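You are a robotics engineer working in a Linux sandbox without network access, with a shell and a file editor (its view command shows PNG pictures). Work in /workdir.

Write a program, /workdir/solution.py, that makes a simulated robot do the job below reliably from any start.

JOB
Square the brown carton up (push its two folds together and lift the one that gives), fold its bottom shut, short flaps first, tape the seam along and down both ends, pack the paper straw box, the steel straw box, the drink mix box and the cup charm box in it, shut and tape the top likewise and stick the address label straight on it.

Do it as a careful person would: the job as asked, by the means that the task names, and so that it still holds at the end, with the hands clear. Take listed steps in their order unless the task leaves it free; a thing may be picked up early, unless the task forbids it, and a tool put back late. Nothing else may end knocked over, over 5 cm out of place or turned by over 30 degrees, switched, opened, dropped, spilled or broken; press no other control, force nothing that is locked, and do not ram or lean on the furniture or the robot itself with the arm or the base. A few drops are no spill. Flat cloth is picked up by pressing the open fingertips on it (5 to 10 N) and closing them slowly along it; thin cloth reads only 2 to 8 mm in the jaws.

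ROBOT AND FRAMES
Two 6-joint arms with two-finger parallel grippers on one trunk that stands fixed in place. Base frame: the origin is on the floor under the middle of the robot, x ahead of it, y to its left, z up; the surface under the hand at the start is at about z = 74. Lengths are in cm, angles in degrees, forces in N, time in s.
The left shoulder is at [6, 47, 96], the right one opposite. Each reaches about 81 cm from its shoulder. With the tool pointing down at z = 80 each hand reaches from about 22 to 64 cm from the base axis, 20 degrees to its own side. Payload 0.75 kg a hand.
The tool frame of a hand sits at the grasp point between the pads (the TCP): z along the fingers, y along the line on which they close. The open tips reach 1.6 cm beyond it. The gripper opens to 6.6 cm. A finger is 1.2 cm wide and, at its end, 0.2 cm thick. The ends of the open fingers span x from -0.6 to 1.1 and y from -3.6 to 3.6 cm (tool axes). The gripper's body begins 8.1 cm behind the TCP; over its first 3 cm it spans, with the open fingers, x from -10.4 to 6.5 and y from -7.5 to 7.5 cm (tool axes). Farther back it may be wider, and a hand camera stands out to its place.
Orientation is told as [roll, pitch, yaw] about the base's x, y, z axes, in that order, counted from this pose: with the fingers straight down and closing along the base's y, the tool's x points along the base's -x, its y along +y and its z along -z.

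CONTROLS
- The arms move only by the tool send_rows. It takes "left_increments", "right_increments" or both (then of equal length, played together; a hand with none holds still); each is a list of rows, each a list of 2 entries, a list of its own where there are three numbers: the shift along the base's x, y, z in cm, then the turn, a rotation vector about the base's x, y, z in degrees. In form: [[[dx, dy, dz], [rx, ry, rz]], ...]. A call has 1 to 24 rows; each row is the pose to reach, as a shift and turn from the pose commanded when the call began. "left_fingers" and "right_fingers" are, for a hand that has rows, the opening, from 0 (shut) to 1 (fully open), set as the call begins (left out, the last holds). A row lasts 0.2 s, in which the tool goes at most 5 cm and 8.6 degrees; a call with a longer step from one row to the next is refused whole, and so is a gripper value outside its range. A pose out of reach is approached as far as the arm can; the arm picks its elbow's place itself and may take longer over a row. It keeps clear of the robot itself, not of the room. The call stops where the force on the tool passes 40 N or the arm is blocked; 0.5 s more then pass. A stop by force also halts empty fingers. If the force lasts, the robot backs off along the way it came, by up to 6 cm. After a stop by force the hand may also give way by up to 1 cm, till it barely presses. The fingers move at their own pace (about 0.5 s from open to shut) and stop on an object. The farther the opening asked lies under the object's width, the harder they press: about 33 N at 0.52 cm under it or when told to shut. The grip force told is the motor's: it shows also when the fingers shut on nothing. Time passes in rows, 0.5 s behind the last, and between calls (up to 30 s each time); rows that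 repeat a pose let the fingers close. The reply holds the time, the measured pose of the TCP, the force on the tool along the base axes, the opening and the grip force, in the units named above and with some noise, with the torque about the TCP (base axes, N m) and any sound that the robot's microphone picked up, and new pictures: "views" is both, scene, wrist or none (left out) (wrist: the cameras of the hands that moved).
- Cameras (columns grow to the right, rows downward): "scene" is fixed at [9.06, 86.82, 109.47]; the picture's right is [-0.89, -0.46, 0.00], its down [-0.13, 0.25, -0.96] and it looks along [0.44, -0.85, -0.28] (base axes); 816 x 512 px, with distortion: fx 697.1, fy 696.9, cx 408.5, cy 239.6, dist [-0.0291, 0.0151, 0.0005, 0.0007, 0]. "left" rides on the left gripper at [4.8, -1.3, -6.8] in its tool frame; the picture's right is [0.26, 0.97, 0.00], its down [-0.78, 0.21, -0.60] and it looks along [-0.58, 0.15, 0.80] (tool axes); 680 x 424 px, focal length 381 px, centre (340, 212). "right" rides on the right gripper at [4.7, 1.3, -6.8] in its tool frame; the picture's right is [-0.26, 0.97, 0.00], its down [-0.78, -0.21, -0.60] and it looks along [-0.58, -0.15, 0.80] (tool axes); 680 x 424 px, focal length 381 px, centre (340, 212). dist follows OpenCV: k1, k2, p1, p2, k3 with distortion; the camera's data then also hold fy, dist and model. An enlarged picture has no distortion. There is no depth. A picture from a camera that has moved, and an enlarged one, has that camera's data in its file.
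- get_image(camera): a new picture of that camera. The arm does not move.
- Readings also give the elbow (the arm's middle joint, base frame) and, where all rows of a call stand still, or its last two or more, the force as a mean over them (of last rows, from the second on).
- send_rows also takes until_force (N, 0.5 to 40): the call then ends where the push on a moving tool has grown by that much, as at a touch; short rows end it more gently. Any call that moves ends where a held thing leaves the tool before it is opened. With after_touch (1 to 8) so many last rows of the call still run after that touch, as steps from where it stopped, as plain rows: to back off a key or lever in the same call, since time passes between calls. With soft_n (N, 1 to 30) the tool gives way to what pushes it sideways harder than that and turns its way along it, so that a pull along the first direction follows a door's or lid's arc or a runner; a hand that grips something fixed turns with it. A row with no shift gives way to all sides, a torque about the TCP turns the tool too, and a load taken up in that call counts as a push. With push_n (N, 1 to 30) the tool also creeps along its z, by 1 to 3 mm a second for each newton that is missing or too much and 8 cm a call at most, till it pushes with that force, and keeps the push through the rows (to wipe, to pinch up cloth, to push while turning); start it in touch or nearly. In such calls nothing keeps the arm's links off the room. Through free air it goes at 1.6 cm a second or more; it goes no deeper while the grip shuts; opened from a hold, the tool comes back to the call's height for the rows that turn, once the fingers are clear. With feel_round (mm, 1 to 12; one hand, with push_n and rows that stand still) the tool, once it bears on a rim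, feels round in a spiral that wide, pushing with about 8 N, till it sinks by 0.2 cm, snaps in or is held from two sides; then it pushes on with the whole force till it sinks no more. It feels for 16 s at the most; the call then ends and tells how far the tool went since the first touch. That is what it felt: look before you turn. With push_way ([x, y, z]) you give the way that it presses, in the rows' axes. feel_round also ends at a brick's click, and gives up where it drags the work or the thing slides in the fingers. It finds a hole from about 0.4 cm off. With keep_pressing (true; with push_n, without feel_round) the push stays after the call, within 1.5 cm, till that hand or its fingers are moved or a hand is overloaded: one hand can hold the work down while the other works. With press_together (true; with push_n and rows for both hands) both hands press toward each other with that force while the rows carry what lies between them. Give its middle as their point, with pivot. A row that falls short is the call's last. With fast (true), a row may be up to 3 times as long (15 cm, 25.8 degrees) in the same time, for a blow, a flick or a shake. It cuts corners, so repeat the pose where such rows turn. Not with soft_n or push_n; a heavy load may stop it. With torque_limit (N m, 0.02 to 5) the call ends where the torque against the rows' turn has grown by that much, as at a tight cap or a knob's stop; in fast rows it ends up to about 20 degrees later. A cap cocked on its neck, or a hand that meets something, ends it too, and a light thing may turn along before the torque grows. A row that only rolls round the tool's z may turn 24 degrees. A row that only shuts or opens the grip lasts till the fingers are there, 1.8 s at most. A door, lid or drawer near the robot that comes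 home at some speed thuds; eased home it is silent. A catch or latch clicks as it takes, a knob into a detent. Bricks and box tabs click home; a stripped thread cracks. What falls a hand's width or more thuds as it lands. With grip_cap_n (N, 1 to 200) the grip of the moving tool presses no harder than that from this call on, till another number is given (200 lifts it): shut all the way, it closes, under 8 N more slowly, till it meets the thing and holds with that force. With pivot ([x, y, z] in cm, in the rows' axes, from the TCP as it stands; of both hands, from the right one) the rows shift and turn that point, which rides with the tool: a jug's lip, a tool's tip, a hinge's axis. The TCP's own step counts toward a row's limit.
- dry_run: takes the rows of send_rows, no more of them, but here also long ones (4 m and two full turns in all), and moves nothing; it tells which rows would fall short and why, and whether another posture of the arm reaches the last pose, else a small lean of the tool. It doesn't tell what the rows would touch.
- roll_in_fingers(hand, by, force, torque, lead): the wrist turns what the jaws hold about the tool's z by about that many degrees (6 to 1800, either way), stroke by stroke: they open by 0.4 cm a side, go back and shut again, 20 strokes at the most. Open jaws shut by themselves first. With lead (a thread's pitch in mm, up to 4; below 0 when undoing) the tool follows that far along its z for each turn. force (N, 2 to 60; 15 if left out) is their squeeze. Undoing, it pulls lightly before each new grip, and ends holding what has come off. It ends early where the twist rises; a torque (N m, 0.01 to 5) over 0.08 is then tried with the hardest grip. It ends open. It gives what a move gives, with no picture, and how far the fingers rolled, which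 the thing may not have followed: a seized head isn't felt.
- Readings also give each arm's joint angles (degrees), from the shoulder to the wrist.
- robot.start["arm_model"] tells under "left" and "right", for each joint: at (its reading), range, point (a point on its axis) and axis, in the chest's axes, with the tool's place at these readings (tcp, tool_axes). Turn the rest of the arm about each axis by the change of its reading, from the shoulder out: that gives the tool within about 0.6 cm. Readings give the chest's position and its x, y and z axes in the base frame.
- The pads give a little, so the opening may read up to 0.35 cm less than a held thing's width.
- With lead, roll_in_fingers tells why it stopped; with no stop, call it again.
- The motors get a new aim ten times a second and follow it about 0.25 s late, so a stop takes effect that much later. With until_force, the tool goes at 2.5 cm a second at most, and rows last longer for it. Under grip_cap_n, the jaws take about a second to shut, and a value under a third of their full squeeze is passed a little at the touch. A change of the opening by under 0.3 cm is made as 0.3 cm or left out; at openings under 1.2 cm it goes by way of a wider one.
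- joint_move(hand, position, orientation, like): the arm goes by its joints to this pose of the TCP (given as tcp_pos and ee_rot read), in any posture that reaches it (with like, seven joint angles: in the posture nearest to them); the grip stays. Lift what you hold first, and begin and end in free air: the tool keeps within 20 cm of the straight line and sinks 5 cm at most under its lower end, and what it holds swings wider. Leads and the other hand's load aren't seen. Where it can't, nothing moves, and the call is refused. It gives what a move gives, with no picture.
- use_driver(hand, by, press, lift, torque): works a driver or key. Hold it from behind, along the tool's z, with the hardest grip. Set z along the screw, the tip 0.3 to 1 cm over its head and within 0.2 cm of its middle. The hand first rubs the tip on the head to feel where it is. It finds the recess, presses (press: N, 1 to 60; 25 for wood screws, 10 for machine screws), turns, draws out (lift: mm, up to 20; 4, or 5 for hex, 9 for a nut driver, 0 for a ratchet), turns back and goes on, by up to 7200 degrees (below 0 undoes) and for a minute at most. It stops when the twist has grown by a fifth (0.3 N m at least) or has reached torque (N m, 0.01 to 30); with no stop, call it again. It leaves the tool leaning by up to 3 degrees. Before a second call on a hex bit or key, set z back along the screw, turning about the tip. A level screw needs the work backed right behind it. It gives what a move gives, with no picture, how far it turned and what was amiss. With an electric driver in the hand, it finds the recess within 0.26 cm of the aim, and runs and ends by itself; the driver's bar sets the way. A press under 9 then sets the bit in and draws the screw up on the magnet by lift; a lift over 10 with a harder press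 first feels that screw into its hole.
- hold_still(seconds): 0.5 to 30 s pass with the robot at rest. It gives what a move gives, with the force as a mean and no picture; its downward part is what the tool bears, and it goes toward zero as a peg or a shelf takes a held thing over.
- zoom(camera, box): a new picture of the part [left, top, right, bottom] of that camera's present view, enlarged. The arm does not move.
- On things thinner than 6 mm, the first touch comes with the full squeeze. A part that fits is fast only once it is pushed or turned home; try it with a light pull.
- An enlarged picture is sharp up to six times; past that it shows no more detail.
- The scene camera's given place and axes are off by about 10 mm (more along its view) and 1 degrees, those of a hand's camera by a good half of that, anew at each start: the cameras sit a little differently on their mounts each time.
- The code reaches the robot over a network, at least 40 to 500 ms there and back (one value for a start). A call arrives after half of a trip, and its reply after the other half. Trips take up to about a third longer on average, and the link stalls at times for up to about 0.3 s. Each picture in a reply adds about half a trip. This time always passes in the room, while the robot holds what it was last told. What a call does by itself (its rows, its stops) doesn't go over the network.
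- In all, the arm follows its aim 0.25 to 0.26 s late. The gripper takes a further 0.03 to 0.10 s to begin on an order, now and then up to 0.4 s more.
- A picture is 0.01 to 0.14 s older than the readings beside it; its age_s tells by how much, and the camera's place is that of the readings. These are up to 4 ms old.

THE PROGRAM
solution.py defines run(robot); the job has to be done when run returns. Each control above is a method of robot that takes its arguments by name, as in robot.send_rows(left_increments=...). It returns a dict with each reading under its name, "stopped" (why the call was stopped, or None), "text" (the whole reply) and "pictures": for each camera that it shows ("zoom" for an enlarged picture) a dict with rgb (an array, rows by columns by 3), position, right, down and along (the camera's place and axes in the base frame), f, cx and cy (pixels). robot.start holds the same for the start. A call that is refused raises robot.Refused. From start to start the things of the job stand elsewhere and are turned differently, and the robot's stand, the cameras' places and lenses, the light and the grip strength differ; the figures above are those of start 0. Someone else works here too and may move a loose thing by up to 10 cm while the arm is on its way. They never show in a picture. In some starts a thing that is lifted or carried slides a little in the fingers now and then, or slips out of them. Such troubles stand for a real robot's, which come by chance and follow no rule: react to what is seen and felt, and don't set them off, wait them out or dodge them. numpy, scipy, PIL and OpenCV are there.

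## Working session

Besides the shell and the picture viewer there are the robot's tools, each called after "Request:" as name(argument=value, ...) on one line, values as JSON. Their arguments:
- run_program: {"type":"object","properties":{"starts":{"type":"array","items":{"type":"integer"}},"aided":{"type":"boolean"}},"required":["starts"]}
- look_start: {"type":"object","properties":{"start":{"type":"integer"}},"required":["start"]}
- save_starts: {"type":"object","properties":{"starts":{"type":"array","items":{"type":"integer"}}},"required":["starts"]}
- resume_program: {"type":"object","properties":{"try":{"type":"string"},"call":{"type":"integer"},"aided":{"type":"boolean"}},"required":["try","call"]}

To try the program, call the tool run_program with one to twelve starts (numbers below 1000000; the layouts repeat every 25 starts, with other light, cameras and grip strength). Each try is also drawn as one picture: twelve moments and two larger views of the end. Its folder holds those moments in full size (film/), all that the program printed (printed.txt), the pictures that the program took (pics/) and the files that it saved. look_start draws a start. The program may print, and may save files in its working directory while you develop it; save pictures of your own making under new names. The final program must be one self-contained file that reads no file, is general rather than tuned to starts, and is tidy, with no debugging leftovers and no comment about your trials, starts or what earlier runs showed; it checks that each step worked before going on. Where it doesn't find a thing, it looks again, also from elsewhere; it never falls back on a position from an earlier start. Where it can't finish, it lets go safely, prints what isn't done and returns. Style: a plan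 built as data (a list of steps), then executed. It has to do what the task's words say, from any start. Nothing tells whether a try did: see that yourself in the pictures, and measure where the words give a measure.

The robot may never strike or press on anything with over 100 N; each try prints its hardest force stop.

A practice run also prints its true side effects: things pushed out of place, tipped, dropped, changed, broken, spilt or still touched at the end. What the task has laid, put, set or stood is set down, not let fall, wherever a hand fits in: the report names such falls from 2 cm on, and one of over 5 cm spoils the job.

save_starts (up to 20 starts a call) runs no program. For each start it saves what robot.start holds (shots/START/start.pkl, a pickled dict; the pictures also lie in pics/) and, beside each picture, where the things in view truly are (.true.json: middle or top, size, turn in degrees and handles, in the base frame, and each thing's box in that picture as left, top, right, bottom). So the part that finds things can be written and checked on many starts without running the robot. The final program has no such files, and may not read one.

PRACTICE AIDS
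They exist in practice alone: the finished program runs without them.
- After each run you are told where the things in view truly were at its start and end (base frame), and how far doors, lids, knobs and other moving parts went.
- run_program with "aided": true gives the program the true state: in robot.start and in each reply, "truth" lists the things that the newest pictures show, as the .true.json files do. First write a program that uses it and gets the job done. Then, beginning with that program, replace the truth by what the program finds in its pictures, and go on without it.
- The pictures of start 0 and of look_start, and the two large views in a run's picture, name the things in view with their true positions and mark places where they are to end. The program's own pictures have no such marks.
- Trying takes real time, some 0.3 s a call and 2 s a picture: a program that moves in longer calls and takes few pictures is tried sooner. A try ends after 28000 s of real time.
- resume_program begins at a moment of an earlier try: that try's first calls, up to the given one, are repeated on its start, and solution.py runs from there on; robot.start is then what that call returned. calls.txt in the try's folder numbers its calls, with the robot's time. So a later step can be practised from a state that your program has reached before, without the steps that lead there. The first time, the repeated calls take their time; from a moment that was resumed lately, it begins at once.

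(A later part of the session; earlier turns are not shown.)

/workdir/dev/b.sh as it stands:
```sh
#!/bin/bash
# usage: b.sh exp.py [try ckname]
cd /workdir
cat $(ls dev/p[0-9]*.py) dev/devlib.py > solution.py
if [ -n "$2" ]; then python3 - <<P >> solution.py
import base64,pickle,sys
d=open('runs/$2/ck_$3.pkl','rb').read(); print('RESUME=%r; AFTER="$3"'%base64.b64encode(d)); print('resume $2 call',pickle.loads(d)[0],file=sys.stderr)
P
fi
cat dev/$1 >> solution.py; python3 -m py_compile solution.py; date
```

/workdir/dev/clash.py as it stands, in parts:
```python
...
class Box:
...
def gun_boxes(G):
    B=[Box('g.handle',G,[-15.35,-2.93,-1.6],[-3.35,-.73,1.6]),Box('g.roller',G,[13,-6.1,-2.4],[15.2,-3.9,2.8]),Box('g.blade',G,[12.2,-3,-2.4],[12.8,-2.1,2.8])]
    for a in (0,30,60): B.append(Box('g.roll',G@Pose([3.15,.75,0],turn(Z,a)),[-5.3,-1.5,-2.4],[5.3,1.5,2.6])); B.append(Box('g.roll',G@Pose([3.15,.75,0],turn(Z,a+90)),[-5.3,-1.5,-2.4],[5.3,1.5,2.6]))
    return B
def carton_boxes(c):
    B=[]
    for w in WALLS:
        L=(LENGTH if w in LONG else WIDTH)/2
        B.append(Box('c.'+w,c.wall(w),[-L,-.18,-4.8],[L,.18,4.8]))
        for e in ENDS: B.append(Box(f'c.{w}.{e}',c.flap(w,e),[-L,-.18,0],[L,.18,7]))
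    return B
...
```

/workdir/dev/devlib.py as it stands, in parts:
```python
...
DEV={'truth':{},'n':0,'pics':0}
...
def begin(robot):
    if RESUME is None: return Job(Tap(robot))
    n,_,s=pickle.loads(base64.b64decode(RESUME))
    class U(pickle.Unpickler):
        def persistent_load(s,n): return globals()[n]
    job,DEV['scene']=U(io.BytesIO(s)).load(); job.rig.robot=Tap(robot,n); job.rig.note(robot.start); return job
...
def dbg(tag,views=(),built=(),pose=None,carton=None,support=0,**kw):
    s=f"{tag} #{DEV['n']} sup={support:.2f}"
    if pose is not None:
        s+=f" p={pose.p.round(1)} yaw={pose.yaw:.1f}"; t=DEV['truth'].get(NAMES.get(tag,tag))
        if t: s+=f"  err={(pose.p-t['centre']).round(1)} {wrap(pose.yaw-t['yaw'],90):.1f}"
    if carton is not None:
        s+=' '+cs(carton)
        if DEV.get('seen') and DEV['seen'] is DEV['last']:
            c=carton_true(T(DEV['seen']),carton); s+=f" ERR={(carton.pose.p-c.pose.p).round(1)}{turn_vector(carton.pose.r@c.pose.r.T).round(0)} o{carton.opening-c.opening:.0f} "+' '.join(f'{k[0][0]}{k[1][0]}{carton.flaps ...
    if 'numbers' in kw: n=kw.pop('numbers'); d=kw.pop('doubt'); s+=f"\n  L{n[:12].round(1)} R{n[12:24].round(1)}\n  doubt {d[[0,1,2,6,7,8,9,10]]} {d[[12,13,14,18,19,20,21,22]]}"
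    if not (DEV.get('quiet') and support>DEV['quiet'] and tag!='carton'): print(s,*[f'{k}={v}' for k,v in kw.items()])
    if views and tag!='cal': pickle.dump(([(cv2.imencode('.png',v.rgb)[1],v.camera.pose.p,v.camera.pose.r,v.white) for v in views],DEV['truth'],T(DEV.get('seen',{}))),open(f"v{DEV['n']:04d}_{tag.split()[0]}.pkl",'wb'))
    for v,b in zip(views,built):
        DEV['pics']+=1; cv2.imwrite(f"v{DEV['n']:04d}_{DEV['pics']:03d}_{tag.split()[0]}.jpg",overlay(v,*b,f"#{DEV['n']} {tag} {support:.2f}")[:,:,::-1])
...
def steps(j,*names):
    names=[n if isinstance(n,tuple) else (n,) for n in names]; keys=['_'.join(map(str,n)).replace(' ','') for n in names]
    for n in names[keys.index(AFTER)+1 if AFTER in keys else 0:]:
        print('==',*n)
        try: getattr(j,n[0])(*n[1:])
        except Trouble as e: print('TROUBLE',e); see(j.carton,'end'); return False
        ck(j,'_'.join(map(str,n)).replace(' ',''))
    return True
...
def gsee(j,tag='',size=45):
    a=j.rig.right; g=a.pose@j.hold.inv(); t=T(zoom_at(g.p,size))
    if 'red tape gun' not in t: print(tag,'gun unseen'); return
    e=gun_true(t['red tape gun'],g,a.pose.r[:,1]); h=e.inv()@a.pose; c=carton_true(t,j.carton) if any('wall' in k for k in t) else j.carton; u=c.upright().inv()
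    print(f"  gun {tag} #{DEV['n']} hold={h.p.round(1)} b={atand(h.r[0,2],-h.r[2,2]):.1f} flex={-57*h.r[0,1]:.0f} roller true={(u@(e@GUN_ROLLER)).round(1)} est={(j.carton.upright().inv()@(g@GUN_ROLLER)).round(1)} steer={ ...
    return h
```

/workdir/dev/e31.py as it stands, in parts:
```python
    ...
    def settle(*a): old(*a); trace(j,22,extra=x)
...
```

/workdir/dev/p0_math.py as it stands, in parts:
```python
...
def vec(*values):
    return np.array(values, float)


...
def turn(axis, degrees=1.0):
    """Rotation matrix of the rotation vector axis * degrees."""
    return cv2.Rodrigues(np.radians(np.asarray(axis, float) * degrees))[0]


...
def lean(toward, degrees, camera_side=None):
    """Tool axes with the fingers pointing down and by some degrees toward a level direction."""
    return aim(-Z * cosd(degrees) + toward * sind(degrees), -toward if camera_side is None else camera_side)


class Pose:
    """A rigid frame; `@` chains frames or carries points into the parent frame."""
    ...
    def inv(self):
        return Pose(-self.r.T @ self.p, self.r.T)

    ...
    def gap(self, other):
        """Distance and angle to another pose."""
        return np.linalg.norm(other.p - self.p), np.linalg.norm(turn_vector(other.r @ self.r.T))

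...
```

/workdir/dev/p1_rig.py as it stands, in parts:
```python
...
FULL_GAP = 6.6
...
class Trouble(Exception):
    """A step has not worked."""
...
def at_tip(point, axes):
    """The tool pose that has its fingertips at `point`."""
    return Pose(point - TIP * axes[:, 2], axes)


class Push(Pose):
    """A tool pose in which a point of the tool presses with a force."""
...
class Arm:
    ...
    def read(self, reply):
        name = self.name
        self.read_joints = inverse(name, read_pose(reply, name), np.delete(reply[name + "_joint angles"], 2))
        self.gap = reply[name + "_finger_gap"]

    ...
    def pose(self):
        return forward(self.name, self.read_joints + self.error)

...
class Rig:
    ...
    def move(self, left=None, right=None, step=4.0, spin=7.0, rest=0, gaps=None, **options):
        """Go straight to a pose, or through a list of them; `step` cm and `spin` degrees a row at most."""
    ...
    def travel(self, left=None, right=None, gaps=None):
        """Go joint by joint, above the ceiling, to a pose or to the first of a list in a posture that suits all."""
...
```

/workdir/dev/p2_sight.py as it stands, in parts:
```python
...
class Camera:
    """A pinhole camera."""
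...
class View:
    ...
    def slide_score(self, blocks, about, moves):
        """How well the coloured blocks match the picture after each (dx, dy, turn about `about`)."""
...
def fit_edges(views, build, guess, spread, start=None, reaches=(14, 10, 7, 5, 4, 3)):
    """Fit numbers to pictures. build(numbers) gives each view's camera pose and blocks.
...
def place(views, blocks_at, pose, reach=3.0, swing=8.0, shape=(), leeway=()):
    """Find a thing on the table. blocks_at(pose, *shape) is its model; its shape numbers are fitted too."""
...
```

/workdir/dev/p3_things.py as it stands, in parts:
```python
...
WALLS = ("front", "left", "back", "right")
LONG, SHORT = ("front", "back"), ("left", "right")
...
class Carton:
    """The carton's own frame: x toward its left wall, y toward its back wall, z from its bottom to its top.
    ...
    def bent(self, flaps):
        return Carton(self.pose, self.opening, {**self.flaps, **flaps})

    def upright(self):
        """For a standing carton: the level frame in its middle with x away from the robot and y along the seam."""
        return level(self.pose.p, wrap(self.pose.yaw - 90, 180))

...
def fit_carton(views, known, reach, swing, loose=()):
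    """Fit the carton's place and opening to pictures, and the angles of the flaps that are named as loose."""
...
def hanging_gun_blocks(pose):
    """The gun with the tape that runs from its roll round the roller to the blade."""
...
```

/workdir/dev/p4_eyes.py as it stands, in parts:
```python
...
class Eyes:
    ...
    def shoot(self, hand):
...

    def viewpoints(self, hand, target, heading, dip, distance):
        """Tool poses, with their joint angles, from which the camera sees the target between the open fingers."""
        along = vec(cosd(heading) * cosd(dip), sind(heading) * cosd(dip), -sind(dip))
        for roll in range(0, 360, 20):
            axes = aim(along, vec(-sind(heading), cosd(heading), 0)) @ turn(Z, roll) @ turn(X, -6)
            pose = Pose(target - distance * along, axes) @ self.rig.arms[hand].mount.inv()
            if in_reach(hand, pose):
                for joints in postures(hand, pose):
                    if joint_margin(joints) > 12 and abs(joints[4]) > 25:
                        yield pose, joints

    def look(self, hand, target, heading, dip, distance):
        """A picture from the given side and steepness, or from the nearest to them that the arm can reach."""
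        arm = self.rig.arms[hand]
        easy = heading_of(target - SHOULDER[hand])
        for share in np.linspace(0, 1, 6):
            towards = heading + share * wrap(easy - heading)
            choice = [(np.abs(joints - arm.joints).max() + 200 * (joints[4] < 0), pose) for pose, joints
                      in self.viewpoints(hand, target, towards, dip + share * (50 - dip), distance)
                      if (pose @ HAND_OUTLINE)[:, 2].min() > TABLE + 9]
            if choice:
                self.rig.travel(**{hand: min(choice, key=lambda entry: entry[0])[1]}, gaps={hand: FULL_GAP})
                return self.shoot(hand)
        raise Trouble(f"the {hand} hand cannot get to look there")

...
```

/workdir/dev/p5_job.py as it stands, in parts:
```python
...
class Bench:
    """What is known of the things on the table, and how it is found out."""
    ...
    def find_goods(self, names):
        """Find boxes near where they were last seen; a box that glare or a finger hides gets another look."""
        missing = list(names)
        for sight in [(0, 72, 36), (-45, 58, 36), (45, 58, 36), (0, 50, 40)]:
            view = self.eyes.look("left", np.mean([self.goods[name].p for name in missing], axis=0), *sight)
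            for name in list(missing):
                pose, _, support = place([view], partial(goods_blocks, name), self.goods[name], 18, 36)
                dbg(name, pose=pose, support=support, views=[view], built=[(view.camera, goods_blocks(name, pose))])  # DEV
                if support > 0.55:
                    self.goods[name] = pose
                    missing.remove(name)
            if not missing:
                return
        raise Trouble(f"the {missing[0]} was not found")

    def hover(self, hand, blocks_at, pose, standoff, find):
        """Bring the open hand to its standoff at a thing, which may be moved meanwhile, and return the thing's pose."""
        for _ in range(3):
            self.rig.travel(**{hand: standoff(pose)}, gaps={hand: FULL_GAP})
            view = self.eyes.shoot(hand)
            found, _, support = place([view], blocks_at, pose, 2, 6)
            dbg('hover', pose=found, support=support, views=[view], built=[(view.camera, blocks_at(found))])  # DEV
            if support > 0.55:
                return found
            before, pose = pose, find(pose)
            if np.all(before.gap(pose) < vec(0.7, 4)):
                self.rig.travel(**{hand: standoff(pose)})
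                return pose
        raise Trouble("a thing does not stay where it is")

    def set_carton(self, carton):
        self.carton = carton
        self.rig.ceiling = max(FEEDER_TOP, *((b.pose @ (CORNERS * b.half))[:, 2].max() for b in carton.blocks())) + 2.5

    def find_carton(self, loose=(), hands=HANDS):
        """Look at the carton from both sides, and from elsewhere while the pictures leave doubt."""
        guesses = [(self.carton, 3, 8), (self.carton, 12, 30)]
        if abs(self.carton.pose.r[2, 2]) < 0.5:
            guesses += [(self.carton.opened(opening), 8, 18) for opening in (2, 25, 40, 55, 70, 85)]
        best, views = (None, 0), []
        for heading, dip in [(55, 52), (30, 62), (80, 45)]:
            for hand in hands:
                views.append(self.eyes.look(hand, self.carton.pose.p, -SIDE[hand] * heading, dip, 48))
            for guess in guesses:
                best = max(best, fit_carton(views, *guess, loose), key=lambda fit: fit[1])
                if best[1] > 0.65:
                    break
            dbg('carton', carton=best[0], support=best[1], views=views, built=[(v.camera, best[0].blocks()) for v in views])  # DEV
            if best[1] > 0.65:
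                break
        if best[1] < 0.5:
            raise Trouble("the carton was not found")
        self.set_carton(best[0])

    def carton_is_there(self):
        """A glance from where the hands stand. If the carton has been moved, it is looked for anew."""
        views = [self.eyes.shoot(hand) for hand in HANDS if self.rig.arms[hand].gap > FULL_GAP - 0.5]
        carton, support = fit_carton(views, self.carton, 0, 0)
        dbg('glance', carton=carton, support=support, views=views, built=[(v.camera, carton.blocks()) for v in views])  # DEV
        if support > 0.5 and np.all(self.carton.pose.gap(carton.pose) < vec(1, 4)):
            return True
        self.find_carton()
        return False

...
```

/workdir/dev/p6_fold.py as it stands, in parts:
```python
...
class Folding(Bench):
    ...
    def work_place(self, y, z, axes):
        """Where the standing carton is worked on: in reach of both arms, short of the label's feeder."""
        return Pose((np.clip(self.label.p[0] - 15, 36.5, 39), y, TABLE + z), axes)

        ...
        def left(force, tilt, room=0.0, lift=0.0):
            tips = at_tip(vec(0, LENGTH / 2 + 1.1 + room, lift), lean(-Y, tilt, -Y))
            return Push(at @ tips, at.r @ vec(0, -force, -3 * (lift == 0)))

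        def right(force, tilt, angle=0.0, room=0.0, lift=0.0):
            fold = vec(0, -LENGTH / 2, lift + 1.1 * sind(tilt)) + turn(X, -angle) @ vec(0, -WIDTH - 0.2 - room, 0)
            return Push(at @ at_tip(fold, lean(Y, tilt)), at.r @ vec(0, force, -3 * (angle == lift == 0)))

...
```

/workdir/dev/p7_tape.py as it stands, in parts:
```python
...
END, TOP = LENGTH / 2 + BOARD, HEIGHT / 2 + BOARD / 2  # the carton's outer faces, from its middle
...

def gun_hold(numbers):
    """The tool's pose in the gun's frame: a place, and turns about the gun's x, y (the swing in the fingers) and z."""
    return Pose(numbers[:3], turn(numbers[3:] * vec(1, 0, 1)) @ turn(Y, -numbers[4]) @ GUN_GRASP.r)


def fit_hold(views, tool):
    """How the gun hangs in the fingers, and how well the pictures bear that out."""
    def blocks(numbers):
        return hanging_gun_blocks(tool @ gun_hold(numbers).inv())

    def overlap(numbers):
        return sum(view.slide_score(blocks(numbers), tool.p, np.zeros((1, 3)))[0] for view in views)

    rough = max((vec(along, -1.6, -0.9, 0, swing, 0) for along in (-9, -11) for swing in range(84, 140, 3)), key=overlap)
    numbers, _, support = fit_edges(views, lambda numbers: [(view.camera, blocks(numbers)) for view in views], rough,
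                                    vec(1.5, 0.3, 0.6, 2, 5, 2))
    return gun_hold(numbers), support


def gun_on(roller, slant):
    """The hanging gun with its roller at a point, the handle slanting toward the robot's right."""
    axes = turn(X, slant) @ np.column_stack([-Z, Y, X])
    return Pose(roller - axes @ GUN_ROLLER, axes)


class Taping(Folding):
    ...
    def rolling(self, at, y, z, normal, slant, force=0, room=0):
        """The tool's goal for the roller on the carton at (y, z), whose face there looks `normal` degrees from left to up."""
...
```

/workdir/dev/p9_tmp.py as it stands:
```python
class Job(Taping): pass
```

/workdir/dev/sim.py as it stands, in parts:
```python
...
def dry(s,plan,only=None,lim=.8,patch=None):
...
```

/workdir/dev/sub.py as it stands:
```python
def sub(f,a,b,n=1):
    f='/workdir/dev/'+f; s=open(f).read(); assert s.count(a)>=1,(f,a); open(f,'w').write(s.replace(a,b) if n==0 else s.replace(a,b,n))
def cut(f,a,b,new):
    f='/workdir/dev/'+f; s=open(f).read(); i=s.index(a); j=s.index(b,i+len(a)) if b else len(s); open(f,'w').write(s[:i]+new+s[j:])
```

View /workdir/m.png

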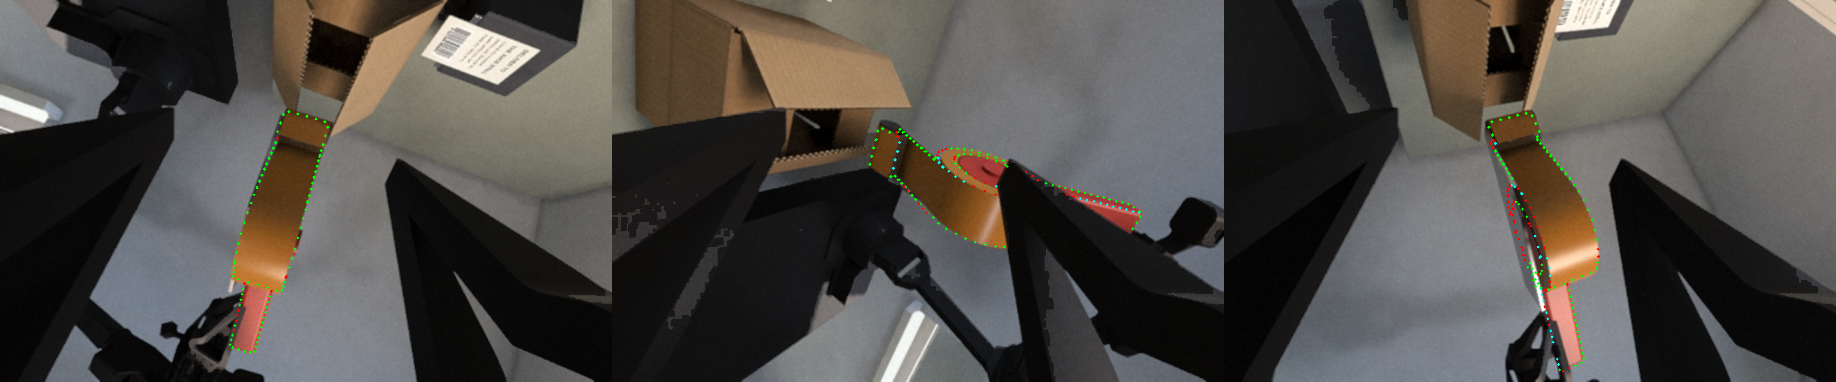

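```bash
cd /workdir; python3 - <<'E'
exec(open('/workdir/dev/sub.py').read())
cut('p7_tape.py','def fit_hold(','def gun_on(','''def fit_hold(views, tool, carton):
    """How the gun hangs in the fingers, with each picture aligned on the carton, and how well they bear that out."""
    def gun(numbers):
        return hanging_gun_blocks(tool @ gun_hold(numbers[:6]).inv())

    def build(numbers):
        blocks = gun(numbers) + carton.blocks()
        return [(Camera(view.camera.pose + shift, view.camera.focus, view.camera.centre), blocks)
                for view, shift in zip(views, numbers[6:].reshape(-1, 3))]

    def overlap(numbers):
        return sum(view.slide_score(gun(numbers), tool.p, np.zeros((1, 3)))[0] for view in views)

    rough = max((vec(along, -1.6, -0.9, 0, swing, 0) for along in (-9, -11, -13) for swing in range(78, 140, 3)), key=overlap)
    shifts = np.ones(3 * len(views))
    numbers, _, support = fit_edges(views, build, vec(*rough, *0 * shifts), vec(1.5, 0.3, 0.6, 2, 5, 2, *0.4 * shifts))
    dbg('hold', numbers=numbers.round(1), support=support, views=views, built=build(numbers), score=round(overlap(numbers), 2))  # DEV
    return gun_hold(numbers[:6]), overlap(numbers) / len(views)


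''')
sub('p4_eyes.py','def viewpoints(self, hand, target, heading, dip, distance):','def viewpoints(self, hand, target, heading, dip, distance, rolls=range(0, 360, 20)):')
sub('p4_eyes.py','        for roll in range(0, 360, 20):','        for roll in rolls:')
sub('p4_eyes.py','def look(self, hand, target, heading, dip, distance):','def look(self, hand, target, heading, dip, distance, **limits):')
sub('p4_eyes.py','dip + share * (50 - dip), distance)','dip + share * (50 - dip), distance, **limits)')
sub('p5_job.py','''            for guess in guesses:
                best = max(best, fit_carton(views, *guess, loose), key=lambda fit: fit[1])
                if best[1] > 0.65:
                    break
            dbg('carton', carton=best[0], support=best[1], views=views, built=[(v.camera, best[0].blocks()) for v in views])  # DEV
            if best[1] > 0.65:
                break
''','''            for guess in guesses:
                best = max(best, fit_carton(views, *guess, loose), key=lambda fit: fit[1])
                sure = best[1] > (0.55 if np.all(self.carton.pose.gap(best[0].pose) < vec(2, 6)) else 0.65)
                if sure:
                    break
            dbg('carton', carton=best[0], support=best[1], views=views, built=[(v.camera, best[0].blocks()) for v in views])  # DEV
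            if sure:
                break
''')
sub('p5_job.py','''        carton, support = fit_carton(views, self.carton, 0, 0)
''','''        carton, support = fit_carton(views, self.carton, 11, 0)
''')
sub('p5_job.py','if support > 0.5 and np.all(self.carton.pose.gap(carton.pose) < vec(1, 4)):','if support > 0.25 and np.all(self.carton.pose.gap(carton.pose) < vec(1.2, 4)):')
sub('p5_job.py','''            found, _, support = place([view], blocks_at, pose, 2, 6)''','''            found, _, support = place([view], blocks_at, pose, 11, 6)''')
sub('p5_job.py','''            if support > 0.55:
                return found
''','''            if support > 0.35 and np.all(pose.gap(found) < vec(1.5, 6)):
                return found
''')
sub('devlib.py',"if 'numbers' in kw: n=","if 'doubt' in kw: n=")
E
cat >> dev/p7_tape.py <<'E'

    def sight_gun(self, clearance):
        """Hold the gun over the seam and see from the left how it hangs."""
        rig, at = self.rig, self.carton.upright()
        over = self.rolling(at, -3, TOP, 90, 35, room=clearance)
        rig.move(right=[rig.right.goal + max(0, over.p[2] + 2 - rig.right.goal.p[2]) * Z, over], step=3, spin=5, rest=2)
        views = []
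        for heading, dip in [(-90, 28), (-112, 28), (-75, 35), (-100, 45)]:
            views.append(self.eyes.look("left", at @ vec(0, 0, TOP + clearance), heading, dip, 42, rolls=(-20, 0, 20, 160, 180, 200)))
            if len(views) > 1:
                hold, match = fit_hold(views, rig.right.pose, self.carton)
                if match > 0.3:
                    self.hold = hold
                    gsee(self, 'sighted')  # DEV
                    return
        raise Trouble("the gun is not seen in the hand")

    def stroke(self, at, points):
        """Roll through points on the carton, taking out at each by how much the soft arm has strayed from the seam."""
        arm, strayed = self.rig.right, 0.0
        for point in points:
            goal = self.rolling(at, *point)
            self.rig.move(right=Push(goal - strayed * at.r[:, 0], goal.force, goal.point), step=0.7, spin=2.5, rest=1)
            strayed = np.clip(strayed + 0.8 * (at.inv() @ (arm.pose @ goal.point))[0], -2, 2)
            gsee(self, f"{point} {self.rig.heard[6:]}"); self.rig.heard = ''  # DEV

    def tear_off(self, at):
        """Draw the gun away from the right end until the tape parts at the blade."""
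        self.rig.heard = ""
        self.rig.move(right=[self.rolling(at, -END, 0, 180, 58, room=2), self.rolling(at, -END, TOP + 3, 180, 45, room=9),
                             self.rolling(at, -END, TOP + 7, 180, 40, room=9)], step=1.2, spin=4, rest=1)
        print('  heard', self.rig.heard)  # DEV

    def tack_seam(self, end):
        """With the long flaps held down, tape the right half of the seam, which keeps them shut."""
        def holder(height):
            return at @ at_tip(vec(0, 6.5, TOP + height), lean(-Y, 33))

        rig, at = self.rig, self.carton.upright()
        self.sight_gun(8)
        rig.move(right=self.rolling(at, -7, TOP, 90, 42, room=8), spin=5)
        rig.travel(left=[holder(8.5), holder(0)])
        rig.settle("left")
        rig.move(left=[holder(0.3), Push(holder(0.3), -13 * Z)], step=1.2, rest=1)
        rig.move(right=self.rolling(at, -1, TOP, 90, 40, room=2.5), step=2)
        self.stroke(at, [(-1, TOP, 90, 40, 0, 1), (-1, TOP, 90, 40, 0, 0.5), (-1, TOP, 90, 40, 7), (-4, TOP, 90, 40, 7), *RIGHT_LEG])
        self.tear_off(at)
        rig.move(left=[holder(0.3), holder(8.5)], step=1.5)
        flaps = [(wall, end) for wall in LONG]
        self.set_carton(self.carton.bent({(wall, end): 90 for wall in WALLS}))
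        self.find_carton(flaps, ["left"])
        if min(self.carton.flaps[flap] for flap in flaps) < 78:
            raise Trouble("the tape does not hold the flaps")

    def tape_seam(self, end):
        """One strip up the left end, along the seam and down the right end, with the carton held beside the seam."""
        def holder(height):
            return at @ at_tip(vec(-5.5, 5, TOP + height), lean(turn(Z, -25) @ X, 47) @ turn(Z, 30))

        rig, at = self.rig, self.carton.upright()
        self.sight_gun(4)
        rig.move(right=self.rolling(at, -7, TOP, 90, 42, room=6), spin=5)
        rig.travel(left=[holder(5), holder(0)], gaps=dict(left=0))
        rig.settle("left")
        rig.move(left=[holder(0.7), Push(holder(0.7), -23 * Z)], step=1, rest=1)
        rig.move(right=[self.rolling(at, END, TOP, 90, 20, room=3), self.rolling(at, END, TOP, 0, 13, room=2.5),
                        self.rolling(at, END, 0.5, 0, 10, room=2)], step=2, spin=4)
        self.stroke(at, [*LEFT_LEG, (4, TOP, 90, 25, 7), (0, TOP, 90, 30, 7), (-4, TOP, 90, 35, 7), *RIGHT_LEG])
        self.tear_off(at)
        rig.move(left=[holder(0.7), holder(6)], step=1.5)
E
python3 - <<'E'
exec(open('/workdir/dev/sub.py').read())
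sub('p7_tape.py','''

def gun_hold(''','''# The roller's way: y and z on the carton, the face's normal, the gun's slant, the force and the room left.
LEFT_LEG = [(END, 0.5, 0, 10, 0, 1), (END, 0.5, 0, 10, 0, 0.4), (END, 0.5, 0, 9, 6), (END, 2.5, 0, 10, 6), (END, 4.3, 0, 12, 6),
            (END, TOP, 45, 15, 5), (10, TOP, 90, 18, 7), (7, TOP, 90, 22, 7)]
RIGHT_LEG = [(-7, TOP, 90, 40, 7), (-10, TOP, 90, 40, 7), (-10, TOP, 90, 40, 0, 1), (-END, TOP, 135, 55, 0, 1.5),
             (-END, 3.3, 180, 62, 0, 1), (-END, 3.5, 180, 62, 6), (-END, 1.5, 180, 62, 6), (-END, -0.3, 180, 62, 6)]


def gun_hold(''')
E
cat > dev/e33.py <<'E'
def run(robot):
    j=begin(robot); DEV['quiet']=.55; rig=j.rig
    if not steps(j,('fold_long_flaps','bottom'),('slide_carton',-18),'take_gun',('tack_seam','bottom'),('tape_seam','bottom')): return
    at=j.carton.upright(); rig.move(right=j.rolling(at,-END,TOP+12,180,40,0,14))
    for k,(h,d,r) in enumerate([(-90,35,40),(-90,70,36)]):
        v=j.eyes.look('left',at@vec(0,0,TOP),h,d,r); cv2.imwrite(f'g{k}.png',v.rgb[:,:,::-1])
    cv2.imwrite('g2.png',j.eyes.shoot('right').rgb[:,:,::-1])
E
dev/b.sh e33.py 082_start6 take_gun; cat dev/sim.py dev/s1.py
```

```text
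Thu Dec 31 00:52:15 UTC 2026
# kinematic dry run of the steps on all layouts: reach, joint margins, clashes with the fixed things
import sys,json,pickle
exec(open('/workdir/dev/clash.py').read())
np.set_printoptions(precision=1, suppress=True, linewidth=200)
def layout(s):
    t={}
    for f in glob.glob(f'/workdir/shots/{s}/**/*.true.json',recursive=True):
        d=json.load(open(f)); d=d if isinstance(d,list) else d.get('things',d)
        for o in d: t[o['name']]=o
    return t
class Fake:
    def __init__(s,start): s.start=start
def dbg(*a,**k): pass
def ck(*a): pass
ROWS=[]; HOOK={}
def play(s,paths,gaps=None,**o):
    for h,g in (gaps or {}).items(): s.arms[h].gap=max(g,HOOK.get('gap',.3))
    for row in zip(*paths.values()):
        for h,g in zip(paths,row):
            a=s.arms[h]; old=a.joints; a.sent=a.command_for(g); a.read_joints=a.joints.copy(); a.jump=np.abs(a.joints-old).max()
        ROWS.append((HOOK['step'],J.carton,{h:(a.goal,a.joints,a.gap,getattr(a,'jump',0),h in paths) for h,a in s.arms.items()},HOOK.get('look'),getattr(J,'hold',None)))
def flip(s,arm,joints):
    goal=s.lifted(arm,forward(arm.name,joints),5); arm.joints=inverse(arm.name,goal,joints); arm.read_joints=arm.joints.copy(); arm.goal=goal; HOOK['flips'].append(HOOK['step']+':'+arm.name[0])
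Rig.play=play; Rig.flip_wrist=flip; Rig.settle=lambda s,*a,**k:None; Eyes.shoot=lambda s,h:None
def find_carton(s,loose=(),hands=HANDS):
    for h in hands: s.eyes.look(h,s.carton.pose.p,-SIDE[h]*55,52,48)
    s.set_carton(s.carton)
Bench.find_carton=find_carton; Bench.carton_is_there=lambda s,*h:True
def dry(s,plan,only=None,lim=.8,patch=None):
    global J
    t=layout(s); f=glob.glob(f'/workdir/shots/{s}/start.pkl')[0]; J=j=Job(Fake(pickle.load(open(f,'rb')))); ROWS.clear(); HOOK.update(flips=[],step='park')
    c=t['brown carton']; F=level([*c['centre'][:2],TABLE],c['yaw']+90); j.set_carton(flat_carton(F@Pose((0,-7,0))))
    l=t['address label']; j.label=level(l['centre'],l['yaw']+90); j.gun=j.gun_home=level((*(j.label.p[:2]+(-9,-17)),76.9),0)
    j.goods={k:level(t[k]['centre'],t[k]['yaw']) for k in GOODS}
    fixed=[Box('feeder',j.label,[-3.35,-5.9,-7.5],[8.65,5.9,0]),Box('label',j.label,[-5.7,-3.8,-.1],[5.7,3.8,0]),Box('trunk',Pose(),[-10,-40,60],[12.5,40,90.5]),Box('card',Pose(),[70,-25,74],[80,25,100])]
    goods=[Box(k.split()[0],p,-GOODS[k][0]/2,GOODS[k][0]/2) for k,p in j.goods.items()]; gun=gun_boxes(j.gun)
    j.rig.travel(**PARK)
    if patch: patch(j)
    for n in plan:
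        n=n if isinstance(n,tuple) else (n,); HOOK['step']='_'.join(n).replace(' ','')
        try: getattr(j,n[0])(*n[1:])
        except Trouble as e: print(s,n,'TROUBLE',e)
    worst={}; WHEN={}; FIRST={}
    for k,(step,carton,arms,look,hold) in enumerate(ROWS):
        if only and not re.search(only,step): continue
        def note(key,v):
            if v<worst.get((step,key),99): worst[step,key]=v; WHEN[step,key]=k-FIRST.setdefault(step,k)
        FIRST.setdefault(step,k)
        B={}
        for h,(g,q,gap,jump,moved) in arms.items():
            if moved:
                m=joint_margin(q); sp=60.6-span(h,g)
                if m<4: note(h[0]+'.joint%d'%(1+np.argmin(np.minimum(q-JOINT_LOW,JOINT_HIGH-q))),m)
                if sp<1: note(h[0]+'.reach',sp)
                if jump>25: note(h[0]+'.jump',-jump)
            if k%3==0:
                B[h]=hand_boxes(h,g,gap)
                if h=='right' and hold is not None: B[h]+=gun_boxes(g@hold.inv())
        if k%3: continue
        for A,Bs in ((B['left'],fixed+goods+B['right']),(B['right'],fixed+(gun if hold is None else [])),([b for b in B['left']+B['right'] if 'tip' not in b.name and 'finger' not in b.name],TABLEBOX)):
            for a in A:
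                for b in Bs:
                    if np.linalg.norm(a.P.p-b.P.p)-np.linalg.norm(a.h)-np.linalg.norm(b.h)<lim and not ('upper' in a.name and b.name=='trunk'):
                        d=dist(a,b)
                        if d<lim: note(a.name+'/'+b.name,d)
    out={}
    for (step,key),v in worst.items(): out.setdefault(step,[]).append((v,f'{key}:{v:.1f}@{WHEN[step,key]}'))
    print(s,'rows',len(ROWS),'flips',HOOK['flips'],*[f"\n    {k}: {' '.join(x[1] for x in sorted(v)[:6])}" for k,v in out.items()])
exec(open('/workdir/dev/sim.py').read())
import io,contextlib
for s in map(int,sys.argv[2:]):
    b=io.StringIO()
    with contextlib.redirect_stdout(b): dry(s,['align','open_carton','square_carton','stand_carton',('fold_short_flaps','bottom'),('fold_long_flaps','bottom')],sys.argv[1])
    print(''.join(l for l in b.getvalue().splitlines(True) if not l.startswith('span')),end='')resume 082_start6 call 250
```

```bash
cd /workdir; python3 - <<'E'
exec(open('/workdir/dev/sub.py').read())
sub('sim.py',"Bench.find_carton=find_carton;","""def hover(s,hand,blocks_at,pose,standoff,find): s.rig.travel(**{hand:standoff(pose)},gaps={hand:FULL_GAP}); return pose
Bench.hover=hover
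def gsee(*a,**k): pass
def see(*a,**k): pass
def fit_hold(views,tool,carton): return gun_hold(vec(-9.2,-1.6,-.9,0,HOOK.get('beta',112),0)),1
Bench.find_carton=find_carton;""")
sub('sim.py',"s.arms[h].gap=max(g,HOOK.get('gap',.3))","s.arms[h].gap=max(g,2.17 if HOOK['step'].startswith('take_gun') else 4 if HOOK['step'].startswith('pack') else .3)")
sub('sim.py',"HOOK['step']='_'.join(n).replace(' ','')","HOOK['step']='_'.join(map(str,n)).replace(' ','')")
sub('sim.py',"""        for A,Bs in ((B['left'],fixed+goods+B['right']),""","""        body=[b for b in B['left']+B['right'] if not any(w in b.name for w in ('tip','finger','roller','blade'))]
        for A,Bs in ((body,carton_boxes(carton) if HOOK.get('carton') else []),(B['left'],fixed+goods+B['right']),""")
sub('clash.py',"Box('g.handle',G,[-15.35,-2.93,-1.6],[-3.35,-.73,1.6])","Box('g.handle',G,[-15.05,-2.7,-1.6],[-2.1,-.68,1.6])")
sub('clash.py',"G@Pose([3.15,.75,0],turn(Z,a)),","G@Pose([3.76,1.09,0],turn(Z,a)),")
sub('clash.py',"G@Pose([3.15,.75,0],turn(Z,a+90)),","G@Pose([3.76,1.09,0],turn(Z,a+90)),")
E
cat > dev/s2.py <<'E'
# usage: s2.py beta 'plan as python' layouts...
exec(open('/workdir/dev/sim.py').read())
import io,contextlib
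HOOK['beta']=float(sys.argv[1]); HOOK['carton']=True
B,Tp='bottom','top'
def stand(j,y=-5,bottom=(42,86,42,86)):
    j.set_carton(Carton(j.work_place(y,11.8,np.column_stack([Y,X,-Z])),90).bent({(w,B):a for w,a in zip(WALLS,bottom)}))
def filled(j,y=-5,top=(42,86,42,86)):
    j.set_carton(Carton(j.work_place(y,5.0,np.column_stack([Y,-X,Z])),90).bent({**{(w,B):90 for w in WALLS},**{(w,Tp):a for w,a in zip(WALLS,top)}}))
Job.stand=stand; Job.filled=filled
for s in map(int,sys.argv[3:]):
    b=io.StringIO()
    with contextlib.redirect_stdout(b): dry(s,eval(sys.argv[2]),lim=1.2)
    print(''.join(l for l in b.getvalue().splitlines(True) if not l.startswith(('span','  heard'))),end='')
E
for b in 100 113 125; do python3 dev/s2.py $b "['stand',('slide_carton',-18),'take_gun',('tack_seam',B),('tape_seam',B)]" 6 0; done;  python3 dev/s2.py 113 "['filled',('slide_carton',-18),'take_gun',('tack_seam',Tp),('tape_seam',Tp)]" 6 0
```

```text
6 rows 646 flips [] 
    slide_carton_-18: l.rail/c.back.bottom:-1.3@38 l.rail/c.front.bottom:-1.3@38 l.palm/c.back.bottom:-1.2@41 l.palm/c.front.bottom:-1.2@41 l.cam/c.left.bottom:-0.1@41 l.cam/c.left:-0.1@38 
    take_gun: r.finger/g.handle:0.0@24 r.tip/g.handle:0.0@24 
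    tack_seam_bottom: l.joint3:-4.8@89 l.reach:-0.5@201 l.d405/g.roll:1.1@109 
    tape_seam_bottom: r.reach:0.7@114
0 rows 658 flips [] 
    slide_carton_-18: l.rail/c.back.bottom:-1.3@48 l.rail/c.front.bottom:-1.3@48 l.palm/c.back.bottom:-1.2@48 l.palm/c.front.bottom:-1.2@48 l.cam/c.left.bottom:-0.1@48 l.cam/c.left:-0.1@39 
    take_gun: r.finger/g.handle:0.0@28 r.tip/g.handle:0.0@28 
    tack_seam_bottom: l.joint3:-4.8@89 l.reach:-0.5@201 l.d405/g.roll:1.0@108 
    tape_seam_bottom: r.reach:0.7@113
6 rows 645 flips [] 
    slide_carton_-18: l.rail/c.back.bottom:-1.3@38 l.rail/c.front.bottom:-1.3@38 l.palm/c.back.bottom:-1.2@41 l.palm/c.front.bottom:-1.2@41 l.cam/c.left.bottom:-0.1@41 l.cam/c.left:-0.1@38 
    take_gun: r.finger/g.handle:0.0@24 r.tip/g.handle:0.0@24 
    tack_seam_bottom: l.joint3:-4.8@88 l.reach:-0.5@200
0 rows 657 flips [] 
    slide_carton_-18: l.rail/c.back.bottom:-1.3@48 l.rail/c.front.bottom:-1.3@48 l.palm/c.back.bottom:-1.2@48 l.palm/c.front.bottom:-1.2@48 l.cam/c.left.bottom:-0.1@48 l.cam/c.left:-0.1@39 
    take_gun: r.finger/g.handle:0.0@28 r.tip/g.handle:0.0@28 
    tack_seam_bottom: l.joint3:-4.8@88 l.reach:-0.5@200 l.d405/g.roll:1.1@108
6 rows 647 flips [] 
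    slide_carton_-18: l.rail/c.back.bottom:-1.3@38 l.rail/c.front.bottom:-1.3@38 l.palm/c.back.bottom:-1.2@41 l.palm/c.front.bottom:-1.2@41 l.cam/c.left.bottom:-0.1@41 l.cam/c.left:-0.1@38 
    take_gun: r.finger/g.handle:0.0@24 r.tip/g.handle:0.0@24 
    tack_seam_bottom: l.joint3:-4.8@90 l.reach:-0.5@202 l.d405/g.roll:1.0@109
0 rows 659 flips [] 
    slide_carton_-18: l.rail/c.back.bottom:-1.3@48 l.rail/c.front.bottom:-1.3@48 l.palm/c.back.bottom:-1.2@48 l.palm/c.front.bottom:-1.2@48 l.cam/c.left.bottom:-0.1@48 l.cam/c.left:-0.1@39 
    take_gun: r.finger/g.handle:0.0@28 r.tip/g.handle:0.0@28 
    tack_seam_bottom: l.joint3:-4.8@90 l.reach:-0.5@202
6 rows 609 flips ['tape_seam_top:l'] 
    slide_carton_-18: l.rail/c.back.top:-1.3@50 l.rail/c.front.top:-1.3@50 l.palm/c.back.top:-1.2@50 l.palm/c.front.top:-1.2@50 l.cam/c.left.top:-0.1@50 l.cam/c.left:-0.1@41 
    take_gun: r.finger/g.handle:0.0@22 r.tip/g.handle:0.0@22 
    tack_seam_top: l.d405/g.roll:1.1@121
0 rows 621 flips ['tape_seam_top:l'] 
    slide_carton_-18: l.rail/c.back.top:-1.0@42 l.rail/c.front.top:-1.0@42 l.palm/c.back.top:-0.6@42 l.palm/c.front.top:-0.6@42 l.cam/c.left.top:-0.1@42 l.cam/c.left:-0.1@51 
    take_gun: r.finger/g.handle:0.0@26 r.tip/g.handle:0.0@26 
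    tack_seam_top: l.d405/g.roll:1.1@120
```

```bash
cd /workdir; python3 - <<'E'
exec(open('/workdir/dev/sub.py').read())
sub('p7_tape.py','at_tip(vec(0, 6.5, TOP + height), lean(-Y, 33))','at_tip(vec(0, 6.5, TOP + height), lean(-Y, 41))')
E
python3 dev/s2.py 113 "['stand',('slide_carton',-18),'take_gun',('tack_seam',B),('tape_seam',B)]" 0 | tail -2; dev/b.sh e33.py 082_start6 take_gun
```

```text
    slide_carton_-18: l.rail/c.back.bottom:-1.3@48 l.rail/c.front.bottom:-1.3@48 l.palm/c.back.bottom:-1.2@48 l.palm/c.front.bottom:-1.2@48 l.cam/c.left.bottom:-0.1@48 l.cam/c.left:-0.1@39 
    take_gun: r.finger/g.handle:0.0@28 r.tip/g.handle:0.0@28
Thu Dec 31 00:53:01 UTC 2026resume 082_start6 call 250
```

Request:
resume_program(try="082_start6", call=250, aided=true)

```text
start 6: the program crashed; ended at 662 s after 96 calls; force stops 0; side effects: parcel gun is still touched; picture: runs/083_start6/film.png
truly, at the start (base frame, cm): brown carton middle [46.4, 9.2, 74.2], turned -80.0 degrees; paper straw box middle [45.8, 50.0, 76.0], turned -7.0 degrees; brown carton inside top [42.3, 8.4, 81.3], turned -80.0 degrees; steel straw box middle [44.9, 42.8, 75.6], turned -7.0 degrees; drink mix box middle [49.2, 34.8, 76.2], turned -7.0 degrees; cup charm box middle [38.9, 36.1, 75.9], turned -7.0 degrees; address label middle [54.4, -22.0, 81.5], turned -90.0 degrees; red tape gun middle [44.9, -39.5, 76.9], turned 5.0 degrees; white goods tray middle [44.9, 42.7, 74.6], turned -97.0 degrees; brown carton left bottom flap middle [37.9, 11.2, 74.8], turned to 0.0 degrees (shut 90.0, open 0.0); brown carton left wall middle [45.8, 12.6, 74.8], turned to 2.0 degrees (shut 90.0, open 0.0); brown carton front bottom flap middle [38.2, 7.7, 74.2],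 turned to 0.0 degrees (shut 90.0, open 0.0); brown carton left top flap middle [53.7, 14.0, 74.8], turned to 0.0 degrees (shut 90.0, open 0.0); brown carton front top flap middle [54.7, 10.6, 74.2], turned to 0.0 degrees (shut 90.0, open 0.0)
truly, at the end (base frame, cm): brown carton middle [30.4, -18.4, 85.9], turned -89.0 degrees; paper straw box middle [45.8, 50.0, 76.0], turned -7.0 degrees; brown carton inside top [37.6, -18.3, 90.1], turned -89.0 degrees; steel straw box middle [44.9, 42.8, 75.6], turned -7.0 degrees; drink mix box middle [49.2, 34.8, 76.2], turned -7.0 degrees; cup charm box middle [38.9, 36.1, 75.9], turned -7.0 degrees; address label middle [54.4, -22.0, 81.5], turned -90.0 degrees; brown carton front bottom flap middle [34.0, -18.3, 90.7], turned to 90.3 degrees (shut 90.0, open 0.0); brown carton left bottom flap middle [37.5, -11.1, 90.3], turned to 90.0 degrees (shut 90.0, open 0.0); red tape gun middle [37.9, -48.5, 117.0], turned 91.0 degrees; brown carton back bottom flap middle [41.2, -18.2, 90.7], turned to 90.2 degrees (shut 90.0, open 0.0); brown carton left wall middle [37.4, -7.6, 85.9], turned to 90.1 degrees (shut 90.0, open 0.0); brown carton back wall middle [44.8, -18.1, 85.9], turned to 89.9 degrees (shut 90.0, open 0.0); brown carton front top flap middle [30.5, -18.4, 77.5], turned to 1.4 degrees (shut 90.0, open 0.0); brown carton right wall middle [37.8, -28.9, 85.9], turned to 90.1 degrees (shut 90.0, open 0.0); brown carton left top flap middle [37.4, -7.6, 77.9], turned to 0.0 degrees (shut 90.0, open 0.0)
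truly, parts that move: brown carton left bottom flap turns from 90 (shut) to 0 (open) degrees: 0 at the start, 0 to 90 on the way, 90 at the end; brown carton left wall turns from 90 (shut) to 0 (open) degrees: 2 at the start, 2 to 90.2 on the way, 90.1 at the end; brown carton front bottom flap turns from 90 (shut) to 0 (open) degrees: 0 at the start, 0 to 90.3 on the way, 90.3 at the end; brown carton left top flap turns from 90 (shut) to 0 (open) degrees: 0 at the start, 0 to 0 on the way, 0 at the end; brown carton front top flap turns from 90 (shut) to 0 (open) degrees: 0 at the start, 0 to 3 on the way, 1.4 at the end; brown carton right bottom flap turns from 90 (shut) to 0 (open) degrees: 86 at the start, 85.8 to 90 on the way, 90 at the end; brown carton back bottom flap turns from 90 (shut) to 0 (open) degrees: 39.7 at the start, 39.6 to 90.3 on the way, 90.2 at the end; brown carton right wall turns from 90 (shut) to 0 (open) degrees: 89.6 at the start, 89.6 to 90.2 on the way, 90.1 at the end
-3.1  6.3] est=[ 0.  -4.7  5.7] steer=2.7 g=2.17 m=59 c=[-0.4 -0.1] f=[90, 90, 2, 0]
   >> #328 heard: snap, rip
  gun (-7, 4.9799999999999995, 90, 40, 7)  snap, rip #329 hold=[-9.4 -1.5 -0.9] b=112.8 flex=1 roller true=[ 0.3 -6.1  6.2] est=[ 0.  -7.6  5.6] steer=1.5 g=2.17 m=53 c=[-0.4 -0.1] f=[90, 90, 2, 0]
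  gun (-10, 4.9799999999999995, 90, 40, 7)  #331 hold=[-9.4 -1.5 -0.9] b=112.6 flex=0 roller true=[ 0.1 -8.8  6.4] est=[ -0.2 -10.6   5.6] steer=1.7 g=2.17 m=48 c=[-0.4 -0.1] f=[90, 90, 2, 0]
  gun (-10, 4.9799999999999995, 90, 40, 0, 1)  #333 hold=[-9.4 -1.6 -0.9] b=112.5 flex=1 roller true=[ 0.6 -7.9  8.3] est=[ 0.3 -9.2  7.7] steer=1.5 g=2.17 m=46 c=[-0.4 -0.1] f=[90, 90, 2, 0]
  gun (-10.86, 4.9799999999999995, 135, 55, 0, 1.5)  #335 hold=[-9.4 -1.6 -0.9] b=112.6 flex=1 roller true=[  0.4 -10.8   8.9] est=[  0.1 -11.9   8.1] steer=1.4 g=2.17 m=33 c=[-0.4 -0.1] f=[90, 90, 2, 0]
  gun (-10.86, 3.3, 180, 62, 0, 1)  #337 hold=[-9.4 -1.6 -0.9] b=112.3 flex=2 roller true=[  0.3 -11.2   5.7] est=[ -0.1 -12.2   4.8] steer=1.1 g=2.17 m=32 c=[-0.4 -0.1] f=[90, 90, 2, 0]
  gun (-10.86, 3.5, 180, 62, 6)  #339 hold=[-9.4 -1.7 -0.9] b=112.5 flex=2 roller true=[-0.4 -9.2  7.5] est=[ -0.7 -10.1   6.5] steer=2.1 g=2.17 m=31 c=[-0.4 -0.1] f=[90, 90, 2, 0]
  gun (-10.86, 1.5, 180, 62, 6)  #341 hold=[-9.4 -1.8 -0.9] b=112.3 flex=2 roller true=[ 0.3 -8.9  6.1] est=[ 0.  -9.7  5.2] steer=1.2 g=2.17 m=33 c=[-0.4 -0.1] f=[90, 90, 2, 0]
  gun (-10.86, -0.3, 180, 62, 6)  rip #343 hold=[-9.2 -1.7 -0.9] b=112.7 flex=-2 roller true=[ 0.3 -8.3  6.2] est=[ 0.1 -9.6  3.8] steer=1.9 g=2.2 m=35 c=[-0.4 -0.1] f=[90, 90, 2, 0]
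  heard heard: rip, snap
   >> #346 the right forearm leant on something, up to 16 N
   >> #346 stopped in row 2 (right hand): the arm was blocked; the commanded pose is now the measured one
Traceback (most recent call last):
  File "solution.py", line 1497, in run
    at=j.carton.upright(); rig.move(right=j.rolling(at,-END,TOP+12,180,40,0,14))
                           ~~~~~~~~^^^^^^^^^^^^^^^^^^^^^^^^^^^^^^^^^^^^^^^^^^^^^
  File "solution.py", line 345, in move
    raise Trouble(f"a move was stopped: {stopped}")
<run_path>.Trouble: a move was stopped: stopped in row 2 (right hand): the arm was blocked; the commanded pose is now the measured one
```

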